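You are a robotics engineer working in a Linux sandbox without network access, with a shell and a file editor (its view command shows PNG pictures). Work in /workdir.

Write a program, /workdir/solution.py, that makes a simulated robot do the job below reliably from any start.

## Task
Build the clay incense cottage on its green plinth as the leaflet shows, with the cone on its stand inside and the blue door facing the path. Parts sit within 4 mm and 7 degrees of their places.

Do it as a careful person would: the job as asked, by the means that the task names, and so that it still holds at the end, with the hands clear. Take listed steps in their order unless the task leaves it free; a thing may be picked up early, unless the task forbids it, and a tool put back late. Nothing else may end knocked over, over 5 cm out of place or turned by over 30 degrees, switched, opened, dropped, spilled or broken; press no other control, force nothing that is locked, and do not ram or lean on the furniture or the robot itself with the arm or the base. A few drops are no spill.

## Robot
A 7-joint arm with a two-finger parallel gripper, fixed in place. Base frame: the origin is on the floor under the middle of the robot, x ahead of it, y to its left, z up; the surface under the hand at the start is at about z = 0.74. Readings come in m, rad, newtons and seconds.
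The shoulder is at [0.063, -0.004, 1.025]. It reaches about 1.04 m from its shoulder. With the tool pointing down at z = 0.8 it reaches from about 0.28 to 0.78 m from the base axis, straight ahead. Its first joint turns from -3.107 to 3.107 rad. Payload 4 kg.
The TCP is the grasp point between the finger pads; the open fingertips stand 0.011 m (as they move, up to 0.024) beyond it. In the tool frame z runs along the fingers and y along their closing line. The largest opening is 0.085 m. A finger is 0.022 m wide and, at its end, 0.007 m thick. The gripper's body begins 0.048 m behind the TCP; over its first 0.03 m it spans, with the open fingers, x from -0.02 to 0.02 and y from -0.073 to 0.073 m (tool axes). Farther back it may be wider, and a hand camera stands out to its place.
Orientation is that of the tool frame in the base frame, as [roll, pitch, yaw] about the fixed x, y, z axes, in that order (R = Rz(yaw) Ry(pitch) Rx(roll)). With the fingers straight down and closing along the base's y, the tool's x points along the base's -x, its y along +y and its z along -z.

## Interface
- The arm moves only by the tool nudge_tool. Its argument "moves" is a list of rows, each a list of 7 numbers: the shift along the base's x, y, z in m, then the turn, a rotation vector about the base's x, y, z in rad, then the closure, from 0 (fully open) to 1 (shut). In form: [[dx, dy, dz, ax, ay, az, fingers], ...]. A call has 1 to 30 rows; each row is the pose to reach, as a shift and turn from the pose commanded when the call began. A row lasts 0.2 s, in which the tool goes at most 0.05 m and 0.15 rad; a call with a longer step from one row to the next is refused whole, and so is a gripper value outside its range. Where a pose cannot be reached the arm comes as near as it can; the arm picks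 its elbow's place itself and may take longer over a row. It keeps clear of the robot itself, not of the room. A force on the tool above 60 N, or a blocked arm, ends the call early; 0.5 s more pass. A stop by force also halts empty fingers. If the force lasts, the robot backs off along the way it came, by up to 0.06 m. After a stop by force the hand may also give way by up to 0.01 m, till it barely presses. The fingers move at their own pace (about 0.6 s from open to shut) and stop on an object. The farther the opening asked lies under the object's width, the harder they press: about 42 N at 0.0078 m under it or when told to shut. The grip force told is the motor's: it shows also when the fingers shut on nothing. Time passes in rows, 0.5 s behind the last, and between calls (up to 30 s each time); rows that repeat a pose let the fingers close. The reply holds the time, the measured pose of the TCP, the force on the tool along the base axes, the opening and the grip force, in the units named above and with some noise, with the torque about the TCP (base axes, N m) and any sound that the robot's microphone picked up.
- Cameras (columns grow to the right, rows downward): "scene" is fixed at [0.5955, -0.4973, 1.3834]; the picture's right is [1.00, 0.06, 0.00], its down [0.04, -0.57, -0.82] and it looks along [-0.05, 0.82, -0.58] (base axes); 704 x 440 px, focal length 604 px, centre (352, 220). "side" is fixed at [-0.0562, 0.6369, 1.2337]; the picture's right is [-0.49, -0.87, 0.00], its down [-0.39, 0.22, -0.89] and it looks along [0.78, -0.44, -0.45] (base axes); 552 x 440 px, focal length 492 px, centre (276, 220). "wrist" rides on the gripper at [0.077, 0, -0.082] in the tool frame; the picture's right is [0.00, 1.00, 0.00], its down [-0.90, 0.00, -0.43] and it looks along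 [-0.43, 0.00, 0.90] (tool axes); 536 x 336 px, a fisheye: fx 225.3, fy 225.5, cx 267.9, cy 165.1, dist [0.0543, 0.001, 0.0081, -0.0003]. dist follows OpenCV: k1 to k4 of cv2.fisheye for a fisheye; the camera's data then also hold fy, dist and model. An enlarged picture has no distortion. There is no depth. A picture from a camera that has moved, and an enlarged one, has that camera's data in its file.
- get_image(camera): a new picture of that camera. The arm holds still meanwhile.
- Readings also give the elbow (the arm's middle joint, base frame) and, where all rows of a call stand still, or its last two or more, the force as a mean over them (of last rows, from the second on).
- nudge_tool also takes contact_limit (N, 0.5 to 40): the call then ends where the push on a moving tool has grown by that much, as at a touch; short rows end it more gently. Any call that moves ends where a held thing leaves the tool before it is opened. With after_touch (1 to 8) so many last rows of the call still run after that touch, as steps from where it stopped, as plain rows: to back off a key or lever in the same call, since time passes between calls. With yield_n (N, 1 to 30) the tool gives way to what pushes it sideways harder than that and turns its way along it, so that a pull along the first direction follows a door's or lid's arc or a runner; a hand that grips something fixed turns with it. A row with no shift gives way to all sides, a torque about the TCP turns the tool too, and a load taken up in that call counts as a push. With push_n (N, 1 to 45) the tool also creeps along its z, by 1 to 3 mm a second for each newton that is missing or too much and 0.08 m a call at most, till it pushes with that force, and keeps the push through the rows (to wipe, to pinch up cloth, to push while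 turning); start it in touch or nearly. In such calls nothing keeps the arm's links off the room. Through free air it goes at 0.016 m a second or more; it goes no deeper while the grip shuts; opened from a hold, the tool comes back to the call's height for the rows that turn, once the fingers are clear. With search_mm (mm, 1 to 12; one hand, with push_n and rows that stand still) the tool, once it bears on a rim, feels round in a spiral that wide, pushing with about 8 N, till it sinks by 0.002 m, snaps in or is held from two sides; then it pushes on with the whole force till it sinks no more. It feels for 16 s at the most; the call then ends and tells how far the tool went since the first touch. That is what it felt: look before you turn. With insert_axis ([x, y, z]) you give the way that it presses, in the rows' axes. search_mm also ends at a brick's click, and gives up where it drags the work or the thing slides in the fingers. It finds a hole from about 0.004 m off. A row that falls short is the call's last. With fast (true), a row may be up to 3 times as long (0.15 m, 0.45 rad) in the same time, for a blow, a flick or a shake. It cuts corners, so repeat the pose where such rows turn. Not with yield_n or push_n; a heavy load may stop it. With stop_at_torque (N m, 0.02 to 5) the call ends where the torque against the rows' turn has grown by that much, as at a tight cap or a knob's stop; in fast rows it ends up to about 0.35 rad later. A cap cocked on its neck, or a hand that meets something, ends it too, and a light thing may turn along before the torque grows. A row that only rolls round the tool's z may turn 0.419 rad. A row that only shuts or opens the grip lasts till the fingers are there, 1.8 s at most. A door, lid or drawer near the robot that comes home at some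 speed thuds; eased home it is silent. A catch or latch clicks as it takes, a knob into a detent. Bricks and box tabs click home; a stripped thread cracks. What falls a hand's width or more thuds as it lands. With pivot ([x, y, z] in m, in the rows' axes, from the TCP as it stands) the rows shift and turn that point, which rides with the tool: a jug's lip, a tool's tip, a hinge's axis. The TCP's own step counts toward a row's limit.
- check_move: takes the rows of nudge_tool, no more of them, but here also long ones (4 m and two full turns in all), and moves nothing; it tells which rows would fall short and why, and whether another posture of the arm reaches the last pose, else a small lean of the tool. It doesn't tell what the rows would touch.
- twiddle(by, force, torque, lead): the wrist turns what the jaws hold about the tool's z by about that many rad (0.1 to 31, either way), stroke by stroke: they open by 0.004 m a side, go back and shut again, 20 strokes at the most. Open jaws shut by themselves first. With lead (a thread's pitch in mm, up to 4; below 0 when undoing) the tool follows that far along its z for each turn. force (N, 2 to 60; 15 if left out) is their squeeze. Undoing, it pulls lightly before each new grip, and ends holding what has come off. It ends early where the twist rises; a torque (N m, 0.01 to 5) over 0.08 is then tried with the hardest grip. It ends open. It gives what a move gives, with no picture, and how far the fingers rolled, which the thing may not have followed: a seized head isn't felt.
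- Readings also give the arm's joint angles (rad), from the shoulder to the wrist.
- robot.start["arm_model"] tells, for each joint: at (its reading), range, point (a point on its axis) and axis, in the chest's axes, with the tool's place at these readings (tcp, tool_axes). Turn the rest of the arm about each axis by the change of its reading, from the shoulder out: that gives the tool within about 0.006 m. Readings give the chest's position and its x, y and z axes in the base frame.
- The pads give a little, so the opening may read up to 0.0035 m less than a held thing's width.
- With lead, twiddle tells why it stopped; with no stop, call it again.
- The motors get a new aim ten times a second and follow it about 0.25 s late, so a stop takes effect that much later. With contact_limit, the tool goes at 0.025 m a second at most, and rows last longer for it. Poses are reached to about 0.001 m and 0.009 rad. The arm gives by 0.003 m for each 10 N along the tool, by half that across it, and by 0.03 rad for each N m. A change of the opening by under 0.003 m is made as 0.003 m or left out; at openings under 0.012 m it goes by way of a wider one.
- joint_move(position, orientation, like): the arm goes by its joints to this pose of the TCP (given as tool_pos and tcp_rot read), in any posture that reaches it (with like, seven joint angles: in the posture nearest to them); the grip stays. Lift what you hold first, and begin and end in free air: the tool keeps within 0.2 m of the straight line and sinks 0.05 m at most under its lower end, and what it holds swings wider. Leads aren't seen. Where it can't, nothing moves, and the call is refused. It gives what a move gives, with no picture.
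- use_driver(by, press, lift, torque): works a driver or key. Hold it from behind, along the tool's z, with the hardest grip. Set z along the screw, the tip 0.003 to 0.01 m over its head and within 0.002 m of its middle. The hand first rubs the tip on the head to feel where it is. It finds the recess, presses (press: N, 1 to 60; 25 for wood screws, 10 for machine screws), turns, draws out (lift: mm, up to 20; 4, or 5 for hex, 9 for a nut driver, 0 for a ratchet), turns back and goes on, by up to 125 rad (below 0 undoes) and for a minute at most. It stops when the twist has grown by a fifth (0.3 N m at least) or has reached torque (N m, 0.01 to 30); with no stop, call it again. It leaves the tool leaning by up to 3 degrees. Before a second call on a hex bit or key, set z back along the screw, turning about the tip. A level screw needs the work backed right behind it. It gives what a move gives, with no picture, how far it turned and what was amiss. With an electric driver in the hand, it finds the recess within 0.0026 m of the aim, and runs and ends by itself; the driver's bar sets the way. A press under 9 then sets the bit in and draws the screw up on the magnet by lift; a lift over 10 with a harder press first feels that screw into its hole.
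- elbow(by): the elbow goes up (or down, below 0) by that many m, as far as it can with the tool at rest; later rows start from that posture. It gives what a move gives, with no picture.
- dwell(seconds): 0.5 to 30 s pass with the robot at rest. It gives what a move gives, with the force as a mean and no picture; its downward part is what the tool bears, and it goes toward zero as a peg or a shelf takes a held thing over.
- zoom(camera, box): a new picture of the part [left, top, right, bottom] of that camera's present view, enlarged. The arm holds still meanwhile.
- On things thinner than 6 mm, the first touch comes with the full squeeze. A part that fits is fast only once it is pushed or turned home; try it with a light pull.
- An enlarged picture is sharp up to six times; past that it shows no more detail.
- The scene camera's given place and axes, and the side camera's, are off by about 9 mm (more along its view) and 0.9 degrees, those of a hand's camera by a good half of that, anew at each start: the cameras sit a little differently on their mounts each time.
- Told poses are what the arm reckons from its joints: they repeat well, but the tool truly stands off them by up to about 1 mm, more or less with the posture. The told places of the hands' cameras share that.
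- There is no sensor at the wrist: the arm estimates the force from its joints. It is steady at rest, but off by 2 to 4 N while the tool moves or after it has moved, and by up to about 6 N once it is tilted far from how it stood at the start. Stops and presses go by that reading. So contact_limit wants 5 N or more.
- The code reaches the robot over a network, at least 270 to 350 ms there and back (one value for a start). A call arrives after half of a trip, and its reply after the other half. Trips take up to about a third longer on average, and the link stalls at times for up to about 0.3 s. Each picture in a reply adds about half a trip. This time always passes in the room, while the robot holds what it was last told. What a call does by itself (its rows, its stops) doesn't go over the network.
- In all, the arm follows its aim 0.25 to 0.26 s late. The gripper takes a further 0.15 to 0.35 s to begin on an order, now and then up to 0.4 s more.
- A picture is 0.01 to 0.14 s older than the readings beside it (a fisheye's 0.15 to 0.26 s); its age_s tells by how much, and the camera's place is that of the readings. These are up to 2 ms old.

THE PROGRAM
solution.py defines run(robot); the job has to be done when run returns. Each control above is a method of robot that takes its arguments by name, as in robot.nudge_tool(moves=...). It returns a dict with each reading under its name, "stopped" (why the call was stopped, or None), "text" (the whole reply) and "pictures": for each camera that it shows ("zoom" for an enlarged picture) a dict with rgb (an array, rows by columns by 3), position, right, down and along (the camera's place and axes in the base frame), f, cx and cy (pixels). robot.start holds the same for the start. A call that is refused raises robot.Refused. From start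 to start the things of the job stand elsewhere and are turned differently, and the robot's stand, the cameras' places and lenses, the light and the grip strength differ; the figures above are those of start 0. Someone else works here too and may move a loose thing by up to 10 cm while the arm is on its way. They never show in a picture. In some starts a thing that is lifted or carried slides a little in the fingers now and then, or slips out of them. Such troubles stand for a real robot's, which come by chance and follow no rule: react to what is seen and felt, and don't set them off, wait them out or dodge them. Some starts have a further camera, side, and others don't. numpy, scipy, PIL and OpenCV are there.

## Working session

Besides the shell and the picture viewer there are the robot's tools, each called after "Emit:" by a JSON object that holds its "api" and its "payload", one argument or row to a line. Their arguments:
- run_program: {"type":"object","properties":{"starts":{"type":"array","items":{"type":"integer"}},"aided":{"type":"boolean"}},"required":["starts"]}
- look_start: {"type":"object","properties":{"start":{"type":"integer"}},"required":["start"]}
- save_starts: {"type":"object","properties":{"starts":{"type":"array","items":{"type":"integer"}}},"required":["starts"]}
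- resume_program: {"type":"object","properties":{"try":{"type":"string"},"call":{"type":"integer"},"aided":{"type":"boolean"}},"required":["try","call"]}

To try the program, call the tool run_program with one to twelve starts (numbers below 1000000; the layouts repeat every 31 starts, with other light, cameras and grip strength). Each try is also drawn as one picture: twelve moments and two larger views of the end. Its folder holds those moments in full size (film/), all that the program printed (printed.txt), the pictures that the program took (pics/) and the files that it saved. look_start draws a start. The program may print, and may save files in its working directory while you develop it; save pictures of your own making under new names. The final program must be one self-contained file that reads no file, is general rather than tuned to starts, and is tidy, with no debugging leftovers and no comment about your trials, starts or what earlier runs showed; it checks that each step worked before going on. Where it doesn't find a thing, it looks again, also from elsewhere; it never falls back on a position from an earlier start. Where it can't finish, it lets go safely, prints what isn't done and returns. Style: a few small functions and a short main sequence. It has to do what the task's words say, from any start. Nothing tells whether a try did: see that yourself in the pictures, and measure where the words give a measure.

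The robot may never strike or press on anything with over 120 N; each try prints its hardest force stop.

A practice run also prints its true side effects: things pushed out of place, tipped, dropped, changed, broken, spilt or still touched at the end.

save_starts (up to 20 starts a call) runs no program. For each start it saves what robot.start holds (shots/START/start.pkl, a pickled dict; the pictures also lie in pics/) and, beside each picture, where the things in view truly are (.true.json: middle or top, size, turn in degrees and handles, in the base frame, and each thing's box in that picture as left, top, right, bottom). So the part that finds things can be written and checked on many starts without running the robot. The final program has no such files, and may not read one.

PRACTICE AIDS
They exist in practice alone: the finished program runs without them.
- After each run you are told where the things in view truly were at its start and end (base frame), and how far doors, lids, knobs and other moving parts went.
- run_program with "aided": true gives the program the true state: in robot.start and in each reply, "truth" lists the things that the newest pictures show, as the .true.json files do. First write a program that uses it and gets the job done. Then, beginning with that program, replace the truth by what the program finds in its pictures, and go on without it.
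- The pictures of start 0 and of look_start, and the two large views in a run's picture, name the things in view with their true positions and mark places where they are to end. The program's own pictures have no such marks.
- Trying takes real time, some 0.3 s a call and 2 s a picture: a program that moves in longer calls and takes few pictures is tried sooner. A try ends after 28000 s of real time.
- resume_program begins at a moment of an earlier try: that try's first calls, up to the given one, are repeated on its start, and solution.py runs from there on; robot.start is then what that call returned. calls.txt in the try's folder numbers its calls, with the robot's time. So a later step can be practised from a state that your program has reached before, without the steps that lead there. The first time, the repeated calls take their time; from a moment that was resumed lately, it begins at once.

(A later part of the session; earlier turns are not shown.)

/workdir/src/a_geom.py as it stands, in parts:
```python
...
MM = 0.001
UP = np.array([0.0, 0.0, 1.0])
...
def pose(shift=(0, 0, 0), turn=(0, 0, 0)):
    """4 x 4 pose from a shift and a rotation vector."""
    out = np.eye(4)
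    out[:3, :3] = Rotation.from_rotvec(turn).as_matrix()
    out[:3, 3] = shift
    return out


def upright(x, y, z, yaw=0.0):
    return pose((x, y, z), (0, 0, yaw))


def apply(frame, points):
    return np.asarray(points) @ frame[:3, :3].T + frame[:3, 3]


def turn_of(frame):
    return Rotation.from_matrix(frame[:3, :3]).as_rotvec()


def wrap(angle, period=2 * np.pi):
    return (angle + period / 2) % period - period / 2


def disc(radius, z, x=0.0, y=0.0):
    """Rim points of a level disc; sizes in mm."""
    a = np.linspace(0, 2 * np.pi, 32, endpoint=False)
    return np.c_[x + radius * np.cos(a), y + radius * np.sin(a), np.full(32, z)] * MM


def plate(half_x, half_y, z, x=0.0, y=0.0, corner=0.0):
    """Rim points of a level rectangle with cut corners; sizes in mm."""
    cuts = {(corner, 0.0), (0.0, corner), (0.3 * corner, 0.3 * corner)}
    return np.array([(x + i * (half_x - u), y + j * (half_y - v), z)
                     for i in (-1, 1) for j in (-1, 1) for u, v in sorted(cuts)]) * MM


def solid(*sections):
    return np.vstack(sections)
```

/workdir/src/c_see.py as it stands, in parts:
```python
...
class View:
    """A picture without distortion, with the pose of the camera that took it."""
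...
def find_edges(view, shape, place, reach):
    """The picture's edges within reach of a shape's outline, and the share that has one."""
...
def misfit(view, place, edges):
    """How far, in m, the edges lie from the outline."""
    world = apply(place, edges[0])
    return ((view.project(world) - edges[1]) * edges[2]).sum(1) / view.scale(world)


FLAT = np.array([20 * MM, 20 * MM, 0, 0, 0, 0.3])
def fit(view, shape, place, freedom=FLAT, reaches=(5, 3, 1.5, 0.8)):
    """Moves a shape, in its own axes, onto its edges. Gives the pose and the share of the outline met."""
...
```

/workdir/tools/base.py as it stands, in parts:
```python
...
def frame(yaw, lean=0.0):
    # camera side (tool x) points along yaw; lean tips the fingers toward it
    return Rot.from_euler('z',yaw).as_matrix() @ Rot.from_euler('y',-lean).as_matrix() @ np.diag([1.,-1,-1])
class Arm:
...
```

View /workdir/tmp/a.png

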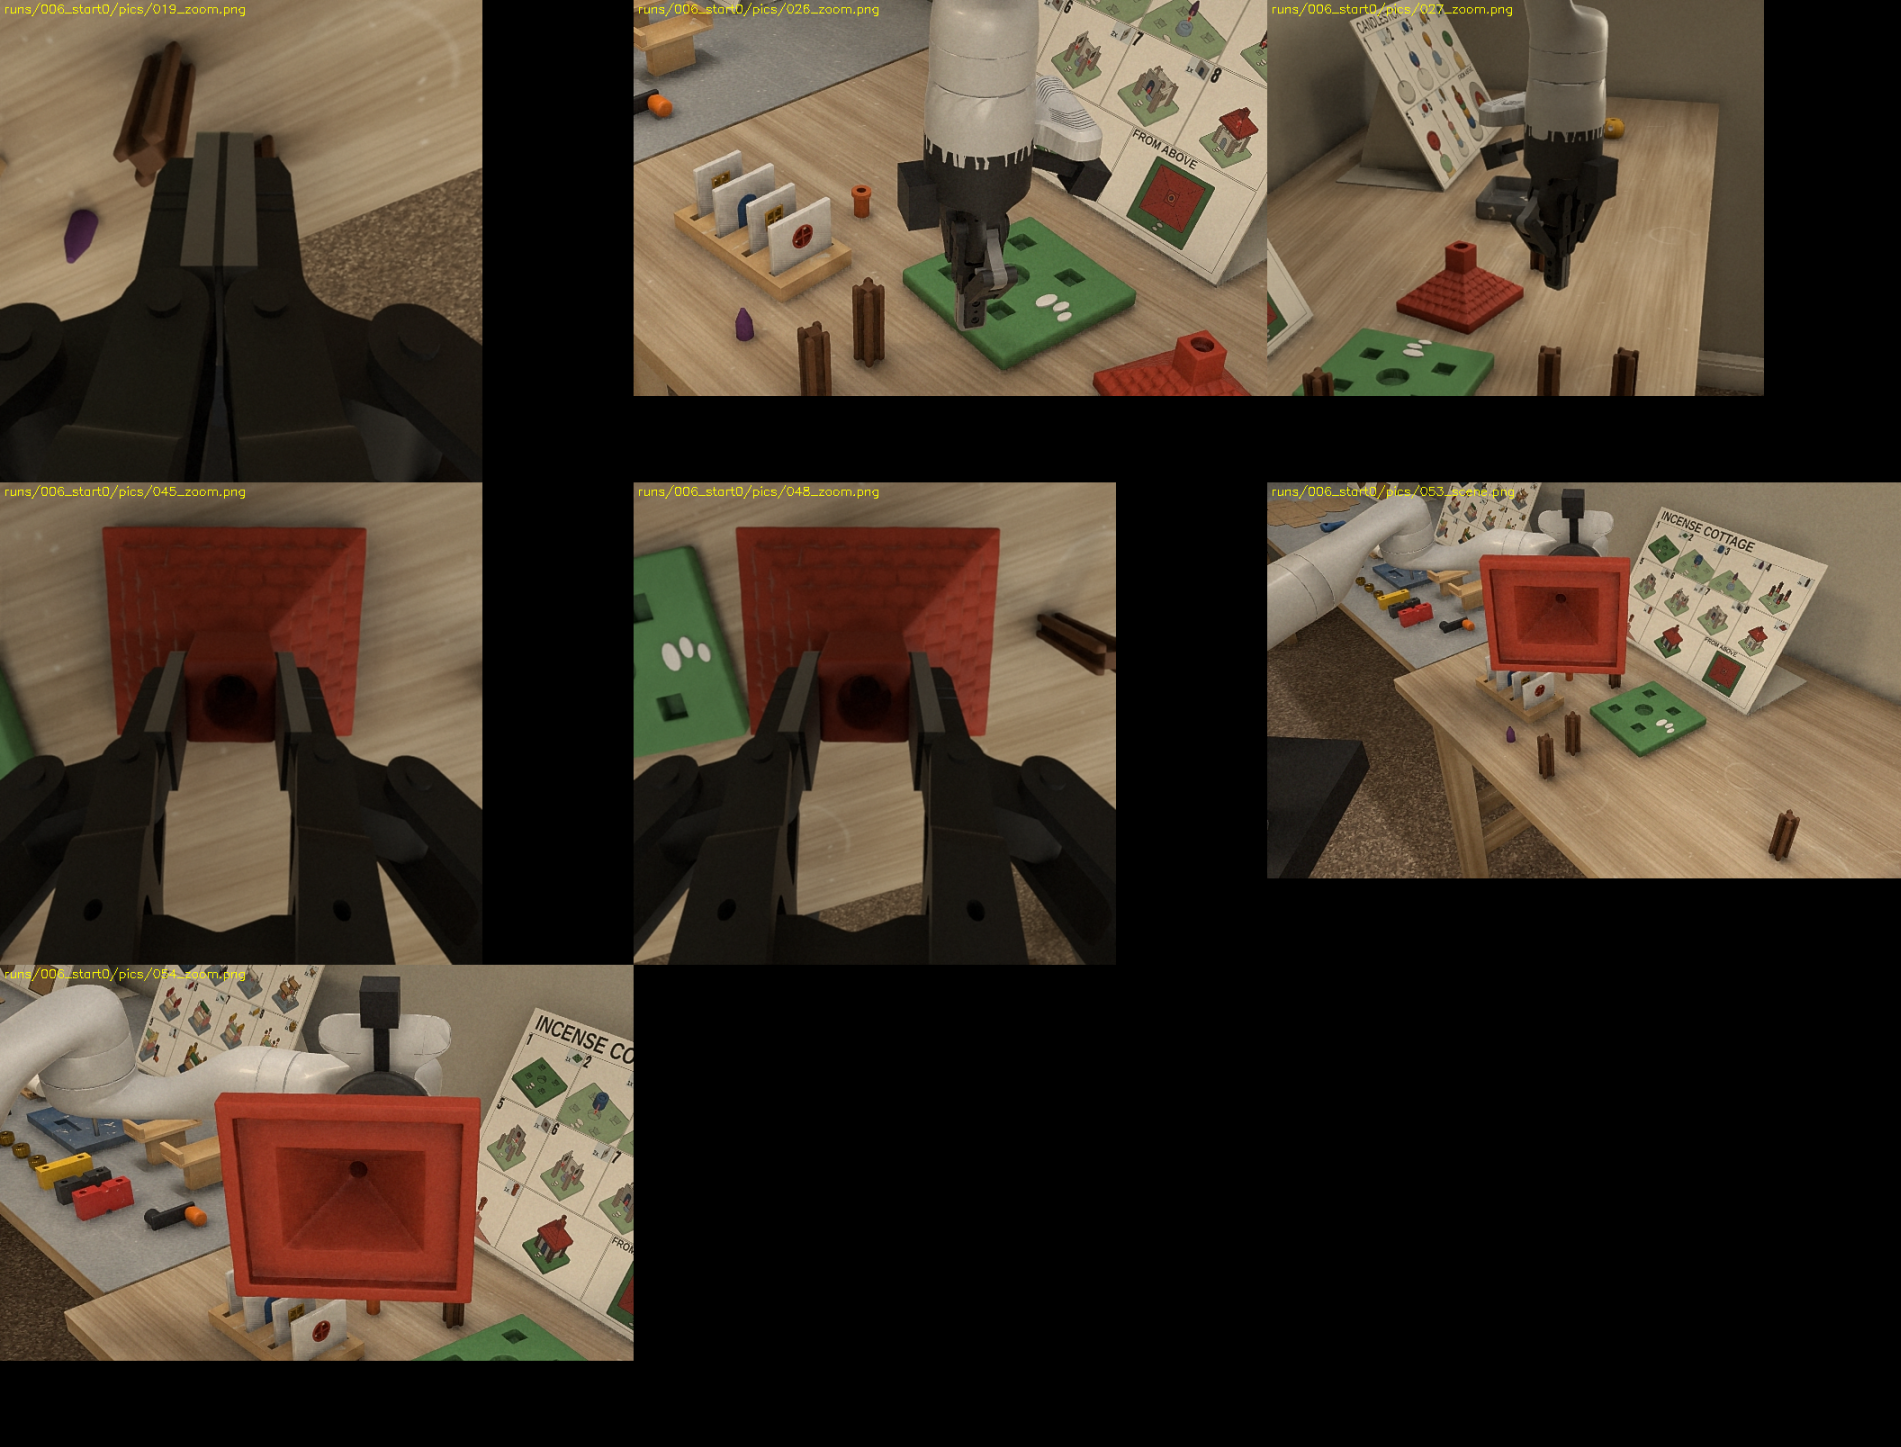

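```bash
cd /workdir; cat tools/base.py > solution.py; cat >> solution.py <<'E'
import io,contextlib
def run(robot):
    a=Arm(robot)
    def go(*x,**k):
        with contextlib.redirect_stdout(io.StringIO()): a.go(*x,**k)
        print(((a.p-p0)*1000).round(1),((a.mp-a.p)*1000).round(1),(Rot.from_matrix(a.mR@a.R.T).as_rotvec()*1000).round(0),a.last['joint angles'])
    p0=np.array([0.65,0.15,0.9])
    go([0.5,0.25,1.03],frame(np.pi-1.4))
    go(p0+[0,0,.03],frame(0.3)); go(p0)
    print('down')
    for i in range(14): go(a.p-[0,0,0.001])
    print('side')
    for i in range(12): go(a.p+[0,0.0002,0])
    print('side back')
    for i in range(8): go(a.p-[0,0.0002,0])
    print('repeat approach')
    for i in range(4):
        go(p0+[0,0,.01]); go(p0,step=0.002)
    print('with limit')
    for i in range(3):
        go(p0+[0,0,.01]); go(p0,step=0.002,contact_limit=6)
E
```

```text
(no output)
```

Emit:
{"api": "run_program", "payload": {
  "starts": [0],
  "aided": true
}}

```text
start 0: the program ran to its end; ended at 62 s after 51 calls; force stops 0; side effects: none; picture: runs/007_start0/film.png
truly, at the start (base frame, m): cottage plinth middle [0.669, 0.311, 0.75], turned 38.0 degrees; grooved post middle [0.843, 0.018, 0.78], turned -61.0 degrees; grooved post middle [0.538, 0.213, 0.78], turned 139.0 degrees; grooved post middle [0.606, 0.416, 0.78], turned -159.0 degrees; grooved post middle [0.499, 0.155, 0.78], turned -56.0 degrees; square window wall middle [0.371, 0.415, 0.778], turned 48.0 degrees; door wall middle [0.402, 0.387, 0.778], turned 48.0 degrees; square window wall middle [0.433, 0.358, 0.778], turned 48.0 degrees; round window wall middle [0.464, 0.33, 0.778], turned 48.0 degrees; incense stand middle [0.583, 0.481, 0.752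], turned -56.0 degrees; incense cone middle [0.426, 0.236, 0.755], turned -88.0 degrees; cottage roof middle [0.802, 0.161, 0.779], turned -64.0 degrees; cottage chimney middle [0.512, 0.434, 0.755], turned -65.0 degrees; slotted drying block middle [0.418, 0.373, 0.749], turned -42.0 degrees
truly, at the end (base frame, m): cottage plinth middle [0.669, 0.311, 0.75], turned 38.0 degrees; grooved post middle [0.843, 0.018, 0.78], turned -61.0 degrees; grooved post middle [0.538, 0.213, 0.78], turned 139.0 degrees; grooved post middle [0.606, 0.416, 0.78], turned -159.0 degrees; grooved post middle [0.499, 0.155, 0.78], turned -56.0 degrees; square window wall middle [0.371, 0.415, 0.778], turned 48.0 degrees; door wall middle [0.402, 0.387, 0.778], turned 48.0 degrees; square window wall middle [0.433, 0.358, 0.778], turned 48.0 degrees; round window wall middle [0.464, 0.33, 0.778], turned 48.0 degrees; incense stand middle [0.583, 0.481, 0.752], turned -56.0 degrees; incense cone middle [0.426, 0.236, 0.755], turned -88.0 degrees; cottage roof middle [0.802, 0.161, 0.779], turned -64.0 degrees; cottage chimney middle [0.512, 0.434, 0.755], turned -65.0 degrees; slotted drying block middle [0.418, 0.373, 0.749], turned -42.0 degrees; cottage leaflet middle [0.792, 0.554, 0.873], turned -50.0 degrees
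[0.51, 0.881, 0.578, 1.105, -0.454, 1.271, 0.325]
[  0.   2. -14.] [-0.2 -0.1  0.1] [-1. -3. -0.] [0.51, 0.881, 0.578, 1.105, -0.454, 1.271, 0.325]
[  0.    2.2 -14. ] [-0.2 -0.3  0.1] [-1. -3. -0.] [0.51, 0.881, 0.578, 1.105, -0.454, 1.271, 0.325]
[  0.    2.4 -14. ] [-0.2 -0.5  0.1] [-1. -3. -0.] [0.51, 0.881, 0.578, 1.105, -0.454, 1.271, 0.325]
side back
[  0.    2.2 -14. ] [-0.2 -0.3  0.1] [-1. -3. -0.] [0.51, 0.881, 0.578, 1.105, -0.454, 1.271, 0.325]
[  0.   2. -14.] [-0.2 -0.1  0.1] [-1. -3. -0.] [0.51, 0.881, 0.578, 1.105, -0.454, 1.271, 0.325]
[  0.    1.8 -14. ] [-0.2  0.1  0.1] [-1. -3. -0.] [0.51, 0.881, 0.578, 1.105, -0.454, 1.271, 0.325]
[  0.    1.6 -14. ] [-0.2  0.3  0.1] [-1. -3. -0.] [0.51, 0.881, 0.578, 1.105, -0.454, 1.271, 0.325]
[  0.    1.4 -14. ] [-0.2  0.5  0.1] [-1. -3. -0.] [0.51, 0.881, 0.578, 1.105, -0.454, 1.271, 0.325]
[  0.    1.2 -14. ] [-0.2 -0.3 -0.2] [-1. -3. -0.] [0.508, 0.881, 0.576, 1.107, -0.454, 1.271, 0.326]
[  0.   1. -14.] [-0.2  0.1  0.1] [-1. -3. -0.] [0.508, 0.881, 0.576, 1.105, -0.454, 1.271, 0.326]
[  0.    0.8 -14. ] [-0.2  0.2  0. ] [-1. -3. -0.] [0.508, 0.881, 0.576, 1.105, -0.454, 1.271, 0.326]
repeat approach
[ 0.  0. 10.] [-0.2  0.2  0.1] [-0. -5. -0.] [0.503, 0.857, 0.579, 1.07, -0.44, 1.323, 0.314]
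[0. 0. 0.] [-0.6  0.2 -0.7] [-1. -3. -0.] [0.503, 0.866, 0.574, 1.086, -0.442, 1.3, 0.318]
[ 0.  0. 10.] [-0.6  0.2  0.1] [-1. -6. -0.] [0.503, 0.855, 0.576, 1.072, -0.436, 1.321, 0.312]
[0. 0. 0.] [-0.5  0.2  0. ] [-1. -3. -0.] [0.501, 0.866, 0.571, 1.086, -0.438, 1.3, 0.316]
[ 0.  0. 10.] [-0.3  0.2 -0.4] [-2. -4. -0.] [0.501, 0.855, 0.571, 1.07, -0.433, 1.321, 0.311]
[0. 0. 0.] [-0.1 -0.2  0.1] [-1. -3. -0.] [0.499, 0.866, 0.565, 1.084, -0.436, 1.3, 0.314]
[ 0.  0. 10.] [-0.2 -0.5  0.1] [-1. -6. -0.] [0.497, 0.855, 0.567, 1.07, -0.429, 1.319, 0.309]
[0. 0. 0.] [-0.7  0.3 -0.6] [-1. -3. -0.] [0.511, 0.869, 0.592, 1.087, -0.456, 1.304, 0.326]
with limit
[ 0.  0. 10.] [0.2 0.2 0. ] [-2. -4. -0.] [0.508, 0.86, 0.593, 1.066, -0.45, 1.328, 0.319]
[0. 0. 0.] [-0.4  0.3 -0.4] [-1. -3. -0.] [0.508, 0.869, 0.586, 1.086, -0.452, 1.304, 0.323]
[ 0.  0. 10.] [-0.2  0.2 -0.4] [-1. -3. -0.] [0.508, 0.859, 0.588, 1.072, -0.447, 1.325, 0.318]
[0. 0. 0.] [-0.5 -0.1 -0.5] [-1. -2. -0.] [0.506, 0.867, 0.583, 1.086, -0.449, 1.302, 0.323]
[ 0.  0. 10.] [-0.5 -0.1 -0.1] [-0. -5. -0.] [0.506, 0.857, 0.585, 1.072, -0.443, 1.323, 0.316]
[0. 0. 0.] [-0.5 -0.2 -0.1] [-1. -3. -0.] [0.504, 0.867, 0.579, 1.086, -0.445, 1.302, 0.321]
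```

```bash
cd /workdir; D=$(ls -d runs/* | tail -1); head -30 $D/printed.txt | cut -c1-200
```

```text
[-150.  100.  130.] [ 0.  -0.4 -0.3] [-1.  4. -2.] [0.682, 0.494, 0.286, 1.271, -0.138, 1.4, 1.337]
[ 0.  0. 30.] [ 0.  -0.4  0. ] [-1. -2. -3.] [0.494, 0.841, 0.574, 1.03, -0.424, 1.375, 0.297]
[0. 0. 0.] [-0.4  0.1  0.4] [-1. -3. -0.] [0.508, 0.866, 0.585, 1.087, -0.45, 1.302, 0.323]
down
[ 0.  0. -1.] [ 0.3  0.2 -0.5] [-1. -3. -0.] [0.506, 0.871, 0.585, 1.084, -0.45, 1.302, 0.323]
[ 0.  0. -2.] [0.1 0.  0. ] [-1. -3. -0.] [0.506, 0.871, 0.583, 1.087, -0.45, 1.299, 0.323]
[ 0.  0. -3.] [ 0.2  0.2 -0.2] [-1. -3. -0.] [0.506, 0.871, 0.583, 1.089, -0.452, 1.295, 0.325]
[ 0.  0. -4.] [ 0.3  0.  -0.2] [-1. -3. -0.] [0.506, 0.873, 0.583, 1.091, -0.452, 1.293, 0.325]
[ 0.  0. -5.] [0.3 0.  0. ] [-2. -4. -0.] [0.506, 0.873, 0.583, 1.091, -0.452, 1.292, 0.325]
[ 0.  0. -6.] [0.1 0.  0.5] [-1. -3. -0.] [0.506, 0.873, 0.581, 1.093, -0.452, 1.29, 0.325]
[ 0.  0. -7.] [-0.2 -0.3  0.6] [-1. -3. -0.] [0.506, 0.874, 0.581, 1.094, -0.452, 1.288, 0.325]
[ 0.  0. -8.] [ 0.  -0.1  0.4] [-1. -3. -0.] [0.506, 0.874, 0.581, 1.096, -0.452, 1.286, 0.326]
[ 0.  0. -9.] [ 0.  -0.2  0.2] [-1. -3. -0.] [0.506, 0.876, 0.579, 1.098, -0.454, 1.283, 0.326]
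[  0.   0. -10.] [0.  0.  0.1] [-1. -3. -0.] [0.506, 0.876, 0.579, 1.1, -0.454, 1.281, 0.326]
[  0.   0. -11.] [-0.1  0.   0. ] [-1. -3. -0.] [0.506, 0.878, 0.579, 1.101, -0.454, 1.278, 0.328]
[  0.   0. -12.] [-0.1  0.  -0.1] [-1. -3. -0.] [0.506, 0.878, 0.578, 1.103, -0.454, 1.276, 0.328]
[  0.   0. -13.] [-0.1 -0.3 -0.1] [-1. -3. -0.] [0.506, 0.88, 0.578, 1.105, -0.454, 1.272, 0.328]
[  0.   0. -14.] [-0.3 -0.2 -0.2] [-1. -3. -0.] [0.506, 0.881, 0.578, 1.107, -0.454, 1.269, 0.328]
side
[  0.    0.2 -14. ] [-0.2 -0.4 -0.1] [-1. -3. -0.] [0.506, 0.881, 0.578, 1.107, -0.454, 1.269, 0.328]
[  0.    0.4 -14. ] [-0.2 -0.6 -0.1] [-1. -3. -0.] [0.506, 0.88, 0.578, 1.107, -0.454, 1.269, 0.328]
[  0.    0.6 -14. ] [-0.3  0.5  0.2] [-1. -3. -0.] [0.508, 0.881, 0.578, 1.105, -0.454, 1.271, 0.326]
[  0.    0.8 -14. ] [-0.3  0.1  0.1] [-1. -3. -0.] [0.508, 0.881, 0.578, 1.105, -0.454, 1.271, 0.326]
[  0.   1. -14.] [-0.3 -0.1  0.1] [-1. -3. -0.] [0.508, 0.881, 0.578, 1.105, -0.454, 1.271, 0.326]
[  0.    1.2 -14. ] [-0.3 -0.3  0.1] [-1. -3. -0.] [0.508, 0.881, 0.578, 1.105, -0.454, 1.271, 0.326]
[  0.    1.4 -14. ] [-0.3 -0.5  0.1] [-1. -3. -0.] [0.508, 0.881, 0.578, 1.105, -0.454, 1.271, 0.326]
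[  0.    1.6 -14. ] [-0.2  0.5  0.1] [-1. -3. -0.] [0.51, 0.881, 0.578, 1.105, -0.454, 1.271, 0.325]
[  0.    1.8 -14. ] [-0.2  0.1  0.1] [-1. -3. -0.] [0.51, 0.881, 0.578, 1.105, -0.454, 1.271, 0.325]
[  0.   2. -14.] [-0.2 -0.1  0.1] [-1. -3. -0.] [0.51, 0.881, 0.578, 1.105, -0.454, 1.271, 0.325]
[  0.    2.2 -14. ] [-0.2 -0.3  0.1] [-1. -3. -0.] [0.51, 0.881, 0.578, 1.105, -0.454, 1.271, 0.325]
```

```bash
cd /workdir; cat > src/b_shapes.py <<'E'


# ---------------------------------------------------------------- the kit
# A shape is a list of (colour, convex piece). A part's origin is the middle of its foot,
# the plinth's is the middle of its round hole, with the path toward -y.

@dataclass
class Kind:
    shape: list
    width: float       # between the pads
    height: float
    tip: float         # the fingertips stay this far above the foot
    sink: float        # how deep it goes into its seat
    sides: int         # ways to take it, round its axis
    turns: int         # ways it fits its seat, round its axis


def wall(half):
    return Kind([("white", plate(half - 0.4, 2.9, 65))], 6 * MM, 66 * MM, 44 * MM, 70 * MM, 2, 2)


SOCKETS = [(x, y) for x in (-42, 42) for y in (-34, 34)]
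RAILS = [solid(*(plate(h, h, z, x, y, 1.5) for h, z in ((2.2, 0), (3.2, 1.5), (3.2, 78), (2.2, 79.4))))
         for x in (-6.7, 6.7) for y in (-6.7, 6.7)]
HOLES = [("hole", plate(10.7, 10.7, -1, x, y)) for x, y in SOCKETS] + [("hole", disc(17, -1))]
KINDS = {
    "stand": Kind([("blue", solid(disc(14.5, 0), disc(16, 2), disc(16, 22.5), disc(14, 25)))],
                  32 * MM, 25 * MM, 12 * MM, 10 * MM, 24, 24),
    "cone": Kind([("purple", solid(disc(7.9, 0), disc(7.35, 17), disc(2.35, 30.3)))],
                 15 * MM, 31 * MM, 9 * MM, 7 * MM, 24, 24),
    "post": Kind([("brown", p) for p in RAILS + [solid(plate(5.5, 5.5, 0), plate(5.5, 5.5, 79.4))]],
                 20 * MM, 80 * MM, 52 * MM, 10 * MM, 4, 4),
    "round wall": wall(36), "square wall": wall(28), "door wall": wall(36),
    "roof": Kind([("red", solid(plate(60.5, 52.4, 0), plate(60.5, 52.4, 14), plate(13.5, 13.5, 55))),
                  ("red", solid(plate(14, 14, 50), plate(14, 14, 77.5)))],
                 28 * MM, 78 * MM, 58 * MM, 8 * MM, 4, 2),
    "chimney": Kind([("orange", solid(disc(8, 0), disc(8, 24))),
                     ("orange", solid(disc(10.2, 24), disc(10.2, 28.5), disc(9.5, 29.3)))],
                    20 * MM, 30 * MM, 14 * MM, 10 * MM, 24, 24),
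}
PLINTH_HEIGHT = 18 * MM
E
cat > src/d_arm.py <<'E'


# ---------------------------------------------------------------- moving

FULL_OPENING = 0.085
FINGERTIP = 0.0235
DOWN = pose(turn=(np.pi, 0, 0))


def hand_pose(point, yaw, lean=0.0):
    """Tool pointing down with its camera toward yaw; a lean tips the fingers that way."""
    return upright(*point, yaw) @ pose(turn=(0, -lean, 0)) @ DOWN


def lifted(frame, by):
    return pose(by * UP) @ frame


def split(tool):
    """A tool pose as its tilt from straight down (a rotation vector) and its yaw."""
    axis = np.cross(-UP, tool[:3, 2])
    tilt = axis / max(np.linalg.norm(axis), 1e-9) * np.arccos(np.clip(-tool[2, 2], -1, 1))
    level = pose(turn=-tilt) @ tool
    return tilt, np.arctan2(level[1, 0], level[0, 0])


def between(start, goal, step, turn_step=0.12):
    """Poses along the straight way to goal, at most a step apart."""
    shift, turn = goal[:3, 3] - start[:3, 3], turn_of(goal @ start.T)
    count = int(np.ceil(max(np.linalg.norm(shift) / step, np.linalg.norm(turn) / turn_step, 1)))
    way = [pose(turn=turn * k / count) @ start for k in range(1, count + 1)]
    for k, tool in enumerate(way, 1):
        tool[:3, 3] = start[:3, 3] + shift * k / count
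    return way


class Arm:
    """Absolute moves on top of the robot's relative ones."""

    def __init__(self, robot):
        self.robot = robot
        model = robot.start["arm_model"]
        joints = np.array(model["point"])
        self.shoulder = np.array(robot.start["chest position"]) + [*joints[0, :2], joints[1, 2]]
        self.hand_length = np.linalg.norm(joints[5] - model["tcp"])
        self.span = np.linalg.norm(joints[3] - joints[1]) + np.linalg.norm(joints[5] - joints[3]) - 4 * MM
        self.asked_opening = FULL_OPENING
        self.read(robot.start)
        self.aim = self.now

    def read(self, reply):
        self.now = pose(reply["tool_pos"], Rotation.from_euler("xyz", reply["tcp_rot"]).as_rotvec())
        self.opening, self.roll = reply["opening"], reply["joint angles"][6]

    def bearing(self, point):
        return np.arctan2(point[1] - self.shoulder[1], point[0] - self.shoulder[0])

    def twist(self, tool):
        """Roughly what the last joint reads at this pose."""
        return wrap(split(tool)[1] - self.bearing(tool[:3, 3] - self.hand_length * tool[:3, 2]))

    def overreach(self, tool):
        return np.linalg.norm(tool[:3, 3] - self.hand_length * tool[:3, 2] - self.shoulder) - self.span

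    def in_reach(self, tool, pivot=None):
        """The pose, tipped outward about the pivot as little as brings it within reach."""
        pivot = tool[:3, 3] if pivot is None else pivot
        bearing = self.bearing(pivot)
        tip = pose(pivot) @ pose(turn=0.004 * np.array([np.sin(bearing), -np.cos(bearing), 0])) @ pose(-pivot)
        for _ in range(250):
            if self.overreach(tool) <= 0:
                break
            tool = tip @ tool
        return tool

    def follow(self, way, step=0.04, **options):
        """Goes through the poses. Gives the reason for an early stop, or None."""
        rows = []
        for start, goal in zip([self.aim] + way, way):
            rows += between(start, goal, step)
        closure = float(np.clip(1 - self.asked_opening / FULL_OPENING, 0, 1))
        for first in range(0, len(rows), 30):
            batch = rows[first:first + 30]
            reply = self.robot.nudge_tool(moves=[
                [*(row[:3, 3] - self.aim[:3, 3]).tolist(), *turn_of(row @ self.aim.T).tolist(), closure]
                for row in batch], **options)
            self.read(reply)
            if reply["stopped"] or np.linalg.norm(self.now[:3, 3] - batch[-1][:3, 3]) > 3 * MM:
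                self.aim = self.now
                return reply["stopped"] or "fell short"
            self.aim = between(batch[-1], self.now, 1.0)[0]
            self.aim = between(batch[-1], self.now, np.linalg.norm(self.now[:3, 3] - batch[-1][:3, 3]) / 3.5 + 1e-9)[0]
        return None

    def set_opening(self, opening):
        self.asked_opening = opening
        return self.follow([self.aim])

    def travel(self, goal, height):
        """Goes to goal with the TCP at least this high on the way, never winding the wrist past its end."""
        start = self.aim
        (tilt0, yaw0), (tilt1, yaw1) = split(start), split(goal)
        twist0 = self.roll + wrap(self.twist(start) - self.roll)
        swing = self.twist(goal) - twist0 + wrap(self.bearing(goal[:3, 3]) - self.bearing(start[:3, 3]))
        swing += wrap(yaw1 - yaw0 - swing)
        ends = [lifted(tool, max(0.0, height - tool[2, 3])) for tool in (start, goal)]
        count = int(max(np.linalg.norm(ends[1][:3, 3] - ends[0][:3, 3]) / 0.038,
                        (abs(swing) + np.linalg.norm(tilt1 - tilt0)) / 0.115)) + 1
        way = between(start, ends[0], 0.03) if start[2, 3] < height - MM else []
        for t in np.linspace(0, 1, count + 1)[1:]:
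            point = ends[0][:3, 3] * (1 - t) + ends[1][:3, 3] * t
            way.append(pose(point, tilt0 * (1 - t) + tilt1 * t) @ hand_pose((0, 0, 0), yaw0 + swing * t))
        if goal[2, 3] < height - MM:
            way += between(ends[1], goal, 0.03)
        return self.follow([self.in_reach(tool) for tool in way], step=0.045)
E
sed -i '/self.aim = between(batch\[-1\], self.now, 1.0)\[0\]/d' src/d_arm.py
cat > src/e_eye.py <<'E'


# ---------------------------------------------------------------- the wrist camera

class Eye:
    """Takes enlarged wrist pictures, corrected for how the camera sits on its mount."""

    def __init__(self, robot, arm):
        self.robot, self.arm = robot, arm
        self.lens = robot.start["pictures"]["wrist"]
        self.mount, self.wood = np.eye(4), np.array([0.15, -0.25, 4.9])
        self.told = np.linalg.inv(arm.now) @ View(self.lens, self.mount, self.wood).told

    def shoot(self, target, radius):
        """A view of the ball of this radius round the target."""
        local = apply(np.linalg.inv(self.arm.now @ self.told @ self.mount), target)
        angle = np.arctan2(np.hypot(*local[:2]), local[2])
        middle = local[:2] / (np.hypot(*local[:2]) + 1e-9) * angle * (1 + self.lens["dist"][0] * angle ** 2)
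        middle = middle * self.lens["f"] + [self.lens["cx"], self.lens["cy"]]
        half = self.lens["f"] * np.arctan(radius / np.linalg.norm(local))
        size = np.array(self.lens["rgb"].shape[1::-1])
        box = np.r_[np.clip(middle - half, 0, size - 20), np.clip(middle + half, 20, size)]
        picture = self.robot.zoom(camera="wrist", box=box.tolist())["pictures"]["zoom"]
        return View(picture, self.mount, self.wood)

    def above(self, point, tool, height):
        """A pose turned like tool, with the camera straight over the point and the TCP at this height."""
        offset = tool[:3, :3] @ (self.told @ self.mount)[:3, 3]
        tool = tool.copy()
        tool[:3, 3] = [point[0] - offset[0], point[1] - offset[1], height]
        tool = self.arm.in_reach(tool, tool[:3, 3] + offset)
        return lifted(tool, max(0.0, height - tool[2, 3]))

    def calibrate(self, views, plinth):
        """Finds the mount's error from views of the plinth. Gives its pose and the worst view's match."""
        def place(x):
            for view in views:
                view.camera = view.told @ pose(x[:3], x[3:6])
            return plinth @ upright(*x[6:])

        def errors(x, found, reach):
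            frame = place(x)
            return np.concatenate([misfit(v, frame, e) / (0.2 * reach * MM) for v, e in zip(views, found)]
                                  + [x[:6] / 0.01])

        x = np.zeros(10)
        seen = [fit(view, HOLES, plinth, FLAT + [0, 0, 10 * MM, 0, 0, 0], (9, 6, 3, 1.5))[0] for view in views]
        for reach in (1.5, 1.5, 1, 0.8):
            found = [find_edges(view, HOLES, frame, reach * MM) for view, frame in zip(views, seen)]
            x = least_squares(errors, x, args=(found, reach), loss="soft_l1", x_scale=MM).x
            seen = [place(x)] * len(views)
        self.mount = pose(x[:3], x[3:6])
        return seen[0], min(find_edges(view, HOLES, seen[0], 0.7 * MM)[3] for view in views)
E
cat > src/z_exp.py <<'E'

import pickle
np.set_printoptions(precision=4,suppress=True,linewidth=200)
LOG=[]
def run(robot):
    try: run2(robot)
    finally: pickle.dump(LOG,open('log.pkl','wb'))
def run2(robot):
    arm=Arm(robot); eye=Eye(robot,arm)
    T=list(robot.start['truth'])
    def P(t): return upright(*t['centre'][:2],t['foot_top_z'][0],np.radians(t['yaw']))
    def get(n): return [P(t) for t in T if n in t['name']]
    plinth=get('plinth')[0]@pose((0,.01,.018))
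    def shoot(tag,target,r,**k):
        v=eye.shoot(target,r); LOG.append(dict(tag=tag,rgb=v.rgb,camera=v.camera,told=v.told,f=v.f,centre=v.centre,tool=arm.now,**k)); return v
    views=[]; b=arm.bearing(plinth[:3,3])
    s=np.sign(arm.roll)
    for tw,lean,h in ((1.6*s,0,.88),(0,0,.87),(0,.5,.88),(0,.3,1.0),(-1.6*s,0,.88)):
        print(arm.travel(eye.above(plinth[:3,3],hand_pose((0,0,0),b+tw,lean),h),.87))
        views.append(shoot('cal',plinth[:3,3],.085))
    plinth,q=eye.calibrate(views,plinth); print('cal',plinth[:3,3],turn_of(plinth),q,eye.mount[:3,3],turn_of(eye.mount))
    table=plinth[2,3]-PLINTH_HEIGHT
    def grasp_of(kind,spin,lean):
        g=hand_pose((0,0,kind.tip+.011*abs(np.sin(lean))+.010*np.cos(lean)),spin,lean)
        return g@pose((0,0,.010-FINGERTIP))
    def plan(kind,place,seat):
        best=[]
        for lean in np.arange(0,.9,.1):
            for i in range(kind.sides):
                g=grasp_of(kind,2*np.pi*i/kind.sides,lean)
                a=place@g
                if arm.overreach(lifted(a,.02))>0 or abs(arm.twist(a))>2.4: continue
                for j in range(kind.turns):
                    st=seat@upright(0,0,0,2*np.pi*j/kind.turns); c=st@g
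                    over=arm.overreach(lifted(c,kind.sink+.004))
                    if over>(0.03 if kind.turns==2 and kind.sides==2 else 0) or abs(arm.twist(c))>2.4: continue
                    best.append((lean*3+max(over,0)*50+.1*abs(arm.twist(a))+.1*abs(arm.twist(c)),len(best),g,st,lean))
        return min(best)[2:]
    def move(name,place,seat,target):
        kind=KINDS[name]; g,st,lean=plan(kind,place,seat); spin=np.linalg.inv(seat)@st
        print('==',name,'lean',lean,'twists',arm.twist(place@g),arm.twist(st@g))
        arm.asked_opening=kind.width+.022
        H=.87 if name!='chimney' else .94
        arm.travel(eye.above(place[:3,3],place@g,.87),H)
        top=apply(place,(0,0,kind.height))
        v=shoot('top '+name,top,{'roof':.085}.get(name,.05 if 'wall' in name else .025))
        p,q=fit(v,kind.shape,place); print('found',(p[:3,3]-place[:3,3])*1000,q)
        if kind.sides==24: p[:3,:3]=place[:3,:3]
        arm.travel(lifted(p@g,.03),.87); print(arm.follow([p@g],step=.01,contact_limit=8))
        arm.set_opening(0); print('grip',arm.opening,(arm.now[:3,3]-(p@g)[:3,3])*1000)
        held=np.linalg.inv(arm.now)@p; held[1,3]=0; held[:3,:3]=g[:3,:3].T
        rr={'roof':.09}.get(name,.055 if kind.height>.05 else .028)
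        shoot('A '+name,apply(p,(0,0,kind.height/2)),rr,held=held)
        print(arm.follow([lifted(arm.aim,.02)],step=.01))
        H=max(.85,seat[2,3]+kind.sink+.015)+g[2,3]
        print(arm.travel(eye.above(st[:3,3],st@g,H),H))
        seat=target(); st=seat@spin
        goal=st@np.linalg.inv(held)
        foot=lambda h: arm.in_reach(lifted(goal,h),st[:3,3]+UP*min(h,kind.sink))
        print(arm.travel(foot(kind.sink+.008),H))
        shoot('B '+name,apply(arm.now@held,(0,0,kind.height/2)),rr,held=held)
        for off in [(0,0),(.7,0),(-.7,0),(0,.7),(0,-.7),(1.4,0),(-1.4,0),(1,1),(-1,1),(-1,-1),(1,-1),(0,1.4),(0,-1.4)]:
            goal=st@pose((off[0]*MM,off[1]*MM,0))@np.linalg.inv(held)
            arm.follow([foot(kind.sink+.003)],step=.005)
            e0=(np.linalg.inv(st)@arm.now@held)[:3,3]*1000
            r=arm.follow([foot(h) for h in np.linspace(kind.sink,-.008,max(6,int(kind.sink/.004)))],step=.005,contact_limit=6)
            e=(np.linalg.inv(st)@arm.now@held)[:3,3]*1000
            print('  peck',off,e0.round(1),e.round(1),str(r)[:30])
            if e[2]<kind.sink*1000-3: break
        shoot('C '+name,apply(arm.now@held,(0,0,kind.height/2)),rr,held=held)
        arm.set_opening(kind.width+.012)
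        arm.follow([arm.in_reach(lifted(arm.aim,.035))],step=.01)
        H=max(.87,st[2,3]+kind.height+.04)
        arm.travel(eye.above(st[:3,3],arm.aim,H),H)
        v=shoot('D '+name,apply(st,(0,0,kind.height)),{'roof':.085}.get(name,.055 if 'wall' in name else .025))
        p,q=fit(v,kind.shape,st,FLAT+[0,0,10*MM,0,0,0]); d=np.linalg.inv(st)@p; print('placed',d[:3,3]*1000,np.degrees(turn_of(d)[2]),q)
        return p
    def on_plinth(local,free):
        def f():
            v=shoot('plinth',plinth[:3,3],.085); p,q=fit(v,[HOLES[i] for i in free],plinth,reaches=(2,1,.8)); print('plinth',(np.linalg.inv(plinth)@p)[:3,3]*1000,q)
            return p@local
        return f
    def on_part(name,place,local):
        def f():
            kind=KINDS[name]; v=shoot('on '+name,apply(place,(0,0,kind.height)),.085 if name=='roof' else .03); p,q=fit(v,kind.shape,place,reaches=(3,1.5,.8)); print('on',(np.linalg.inv(place)@p)[:3,3]*1000,q)
            if kind.sides==24: p[:3,:3]=place[:3,:3]
            return p@local
        return f
    L=pose((0,0,-.010)); stand=move('stand',get('stand')[0],plinth@L,on_plinth(L,range(5)))
    stand[:3,:3]=plinth[:3,:3]; stand[2,3]=(plinth@L)[2,3]
    L=pose((0,0,.018)); move('cone',get('cone')[0],stand@L,on_part('stand',stand,L))
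    posts={}
    for i,((x,y),p) in enumerate(zip(SOCKETS,get('post'))):
        L=pose((x*MM,y*MM,-.010)); posts[x,y]=move('post',p,plinth@L,on_plinth(L,range(i,4)))
        posts[x,y][2,3]=(plinth@L)[2,3]
    def on_posts(keys,seat):
        def f():
            v=shoot('posts',seat[:3,3]*[1,1,0]+[0,0,.828],.075); c=[]
            for k in keys:
                p,q=fit(v,KINDS['post'].shape,posts[k],reaches=(2,1,.8)); c.append(p[:3,3]); print('post',apply(np.linalg.inv(plinth),p[:3,3])*1000,q)
            out=seat.copy(); out[:2,3]=np.mean(c,0)[:2]
            if len(c)==2: out=out@upright(0,0,0,wrap(np.arctan2(*(c[1]-c[0])[1::-1])-turn_of(seat)[2],np.pi))
            return out
        return f
    sq=get('square')
    for name,p,keys in (('round wall',get('round')[0],[(-42,34),(42,34)]),('square wall',sq[0],[(-42,-34),(-42,34)]),('square wall',sq[1],[(42,-34),(42,34)]),('door wall',get('door')[0],[(-42,-34),(42,-34)])):
        seat=plinth@upright(*np.mean(keys,0)*MM,0,np.pi/2 if 'square' in name else 0)
        move(name,p,seat,on_posts(keys,seat))
    seat=plinth@pose((0,0,.062)); roof=move('roof',get('roof')[0],seat,on_posts(SOCKETS,seat))
    L=pose((0,0,.068)); move('chimney',get('chimney')[0],roof@L,on_part('roof',roof,L))
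    print([t for t in robot.get_image(camera='scene')['truth']])
E
cat src/a_geom.py src/b_shapes.py src/c_see.py src/d_arm.py src/e_eye.py src/z_exp.py > solution.py; python3 -c "import solution"
```

```text
(no output)
```

Emit:
{"api": "run_program", "payload": {
  "starts": [0],
  "aided": true
}}

```text
start 0: the program ran to its end; ended at 416 s after 287 calls; force stops 0; side effects: none; picture: runs/008_start0/film.png
truly, at the start (base frame, m): cottage plinth middle [0.669, 0.311, 0.75], turned 38.0 degrees; grooved post middle [0.843, 0.018, 0.78], turned -61.0 degrees; grooved post middle [0.538, 0.213, 0.78], turned 139.0 degrees; grooved post middle [0.606, 0.416, 0.78], turned -159.0 degrees; grooved post middle [0.499, 0.155, 0.78], turned -56.0 degrees; square window wall middle [0.371, 0.415, 0.778], turned 48.0 degrees; door wall middle [0.402, 0.387, 0.778], turned 48.0 degrees; square window wall middle [0.433, 0.358, 0.778], turned 48.0 degrees; round window wall middle [0.464, 0.33, 0.778], turned 48.0 degrees; incense stand middle [0.583, 0.481, 0.752], turned -56.0 degrees; incense cone middle [0.426, 0.236, 0.755], turned -88.0 degrees; cottage roof middle [0.802, 0.161, 0.779], turned -64.0 degrees; cottage chimney middle [0.512, 0.434, 0.755], turned -65.0 degrees; slotted drying block middle [0.418, 0.373, 0.749], turned -42.0 degrees
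truly, at the end (base frame, m): cottage plinth middle [0.669, 0.311, 0.75], turned 38.0 degrees; grooved post middle [0.843, 0.018, 0.78], turned -61.0 degrees; grooved post middle [0.607, 0.321, 0.787], turned 128.0 degrees; grooved post middle [0.716, 0.318, 0.786], turned -142.0 degrees; grooved post middle [0.672, 0.374, 0.787], turned -52.0 degrees; square window wall middle [0.657, 0.293, 0.774], turned -51.0 degrees; door wall middle [0.674, 0.289, 0.776], turned 27.0 degrees; square window wall middle [0.7, 0.36, 0.79], turned -83.0 degrees; round window wall middle [0.639, 0.348, 0.791], turned 39.0 degrees; incense stand middle [0.662, 0.319, 0.758], turned -79.0 degrees; incense cone middle [0.661, 0.329, 0.779], turned -66.0 degrees; cottage roof middle [0.651, 0.331, 0.86], turned -141.0 degrees; cottage chimney middle [0.712, 0.204, 0.749], turned 153.0 degrees; slotted drying block middle [0.414, 0.375, 0.749], turned -55.0 degrees; cottage leaflet middle [0.792, 0.554, 0.873], turned -50.0 degrees
opped in row 3: the force on
  peck (0.7, 0) [-1.1 -1.4 13.4] [-0.9 -1.1 12.3] stopped in row 3: the force on
  peck (-0.7, 0) [-1.3 -1.4 12.5] [-1.2 -0.7 12.4] stopped in row 3: the force on
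  peck (0, 0.7) [ 0.4  0.5 12.3] [ 0.2  1.5 -2.3] stopped in row 6: the force on
placed [ 0. -0.  0.] 1.6105191837899028e-16 0.0
[{'name': 'cottage plinth', 'centre': [0.669, 0.311, 0.75], 'size': [0.16, 0.15, 0.02], 'yaw': 38.0, 'tilt': 0, 'foot_top_z': [0.74, 0.76]}, {'name': 'grooved post', 'centre': [0.843, 0.018, 0.78], 'size': [0.02, 0.02, 0.08], 'yaw': -61.0, 'tilt': 0, 'foot_top_z': [0.74, 0.82]}, {'name': 'grooved post', 'centre': [0.607, 0.321, 0.787], 'size': [0.02, 0.02, 0.08], 'yaw': 128.0, 'tilt': 4, 'foot_top_z': [0.746, 0.827]}, {'name': 'grooved post', 'centre': [0.716, 0.318, 0.786], 'size': [0.02, 0.02, 0.08], 'yaw': -142.0, 'tilt': 1, 'foot_top_z': [0.746, 0.826]}, {'name': 'grooved post', 'centre': [0.672, 0.374, 0.787], 'size': [0.02, 0.02, 0.08], 'yaw': -52.0, 'tilt': 6, 'foot_top_z': [0.746, 0.828]}, {'name': 'square window wall', 'centre': [0.657, 0.293, 0.774], 'size': [0.056, 0.006, 0.066], 'yaw': -51.0, 'tilt': 83, 'foot_top_z': [0.755, 0.793]}, {'name': 'door wall', 'centre': [0.674, 0.289, 0.776], 'size': [0.072, 0.006, 0.066], 'yaw': 27.0, 'tilt': 63, 'foot_top_z': [0.757, 0.795]}, {'name': 'square window wall', 'centre': [0.7, 0.36, 0.79], 'size': [0.056, 0.006, 0.066], 'yaw': -83.0, 'tilt': 158, 'foot_top_z': [0.758, 0.822]}, {'name': 'round window wall', 'centre': [0.639, 0.348, 0.791], 'size': [0.072, 0.006, 0.066], 'yaw': 39.0, 'tilt': 5, 'foot_top_z': [0.758, 0.824]}, {'name': 'incense stand', 'centre': [0.662, 0.319, 0.758], 'size': [0.032, 0.032, 0.025], 'yaw': -79.0, 'tilt': 0, 'foot_top_z': [0.746, 0.771]}, {'name': 'incense cone', 'centre': [0.661, 0.329, 0.779], 'size': [0.016, 0.016, 0.031], 'yaw': -66.0, 'tilt': 62, 'foot_top_z': [0.764, 0.794]}, {'name': 'cottage roof', 'centre': [0.651, 0.331, 0.86], 'size': [0.122, 0.106, 0.078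], 'yaw': -141.0, 'tilt': 5, 'foot_top_z': [0.816, 0.905]}, {'name': 'cottage chimney', 'centre': [0.712, 0.204, 0.749], 'size': [0.02, 0.019, 0.03], 'yaw': 153.0, 'tilt': 86, 'foot_top_z': [0.738, 0.76]}, {'name': 'slotted drying block', 'centre': [0.414, 0.375, 0.749], 'size': [0.17, 0.088, 0.018], 'yaw': -55.0, 'tilt': 0, 'foot_top_z': [0.74, 0.758]}, {'name': 'cottage leaflet', 'centre': [0.792, 0.554, 0.873], 'size': [0.42, 0.193, 0.265], 'yaw': -50.0, 'tilt': 0, 'foot_top_z': [0.74, 1.005]}]
```

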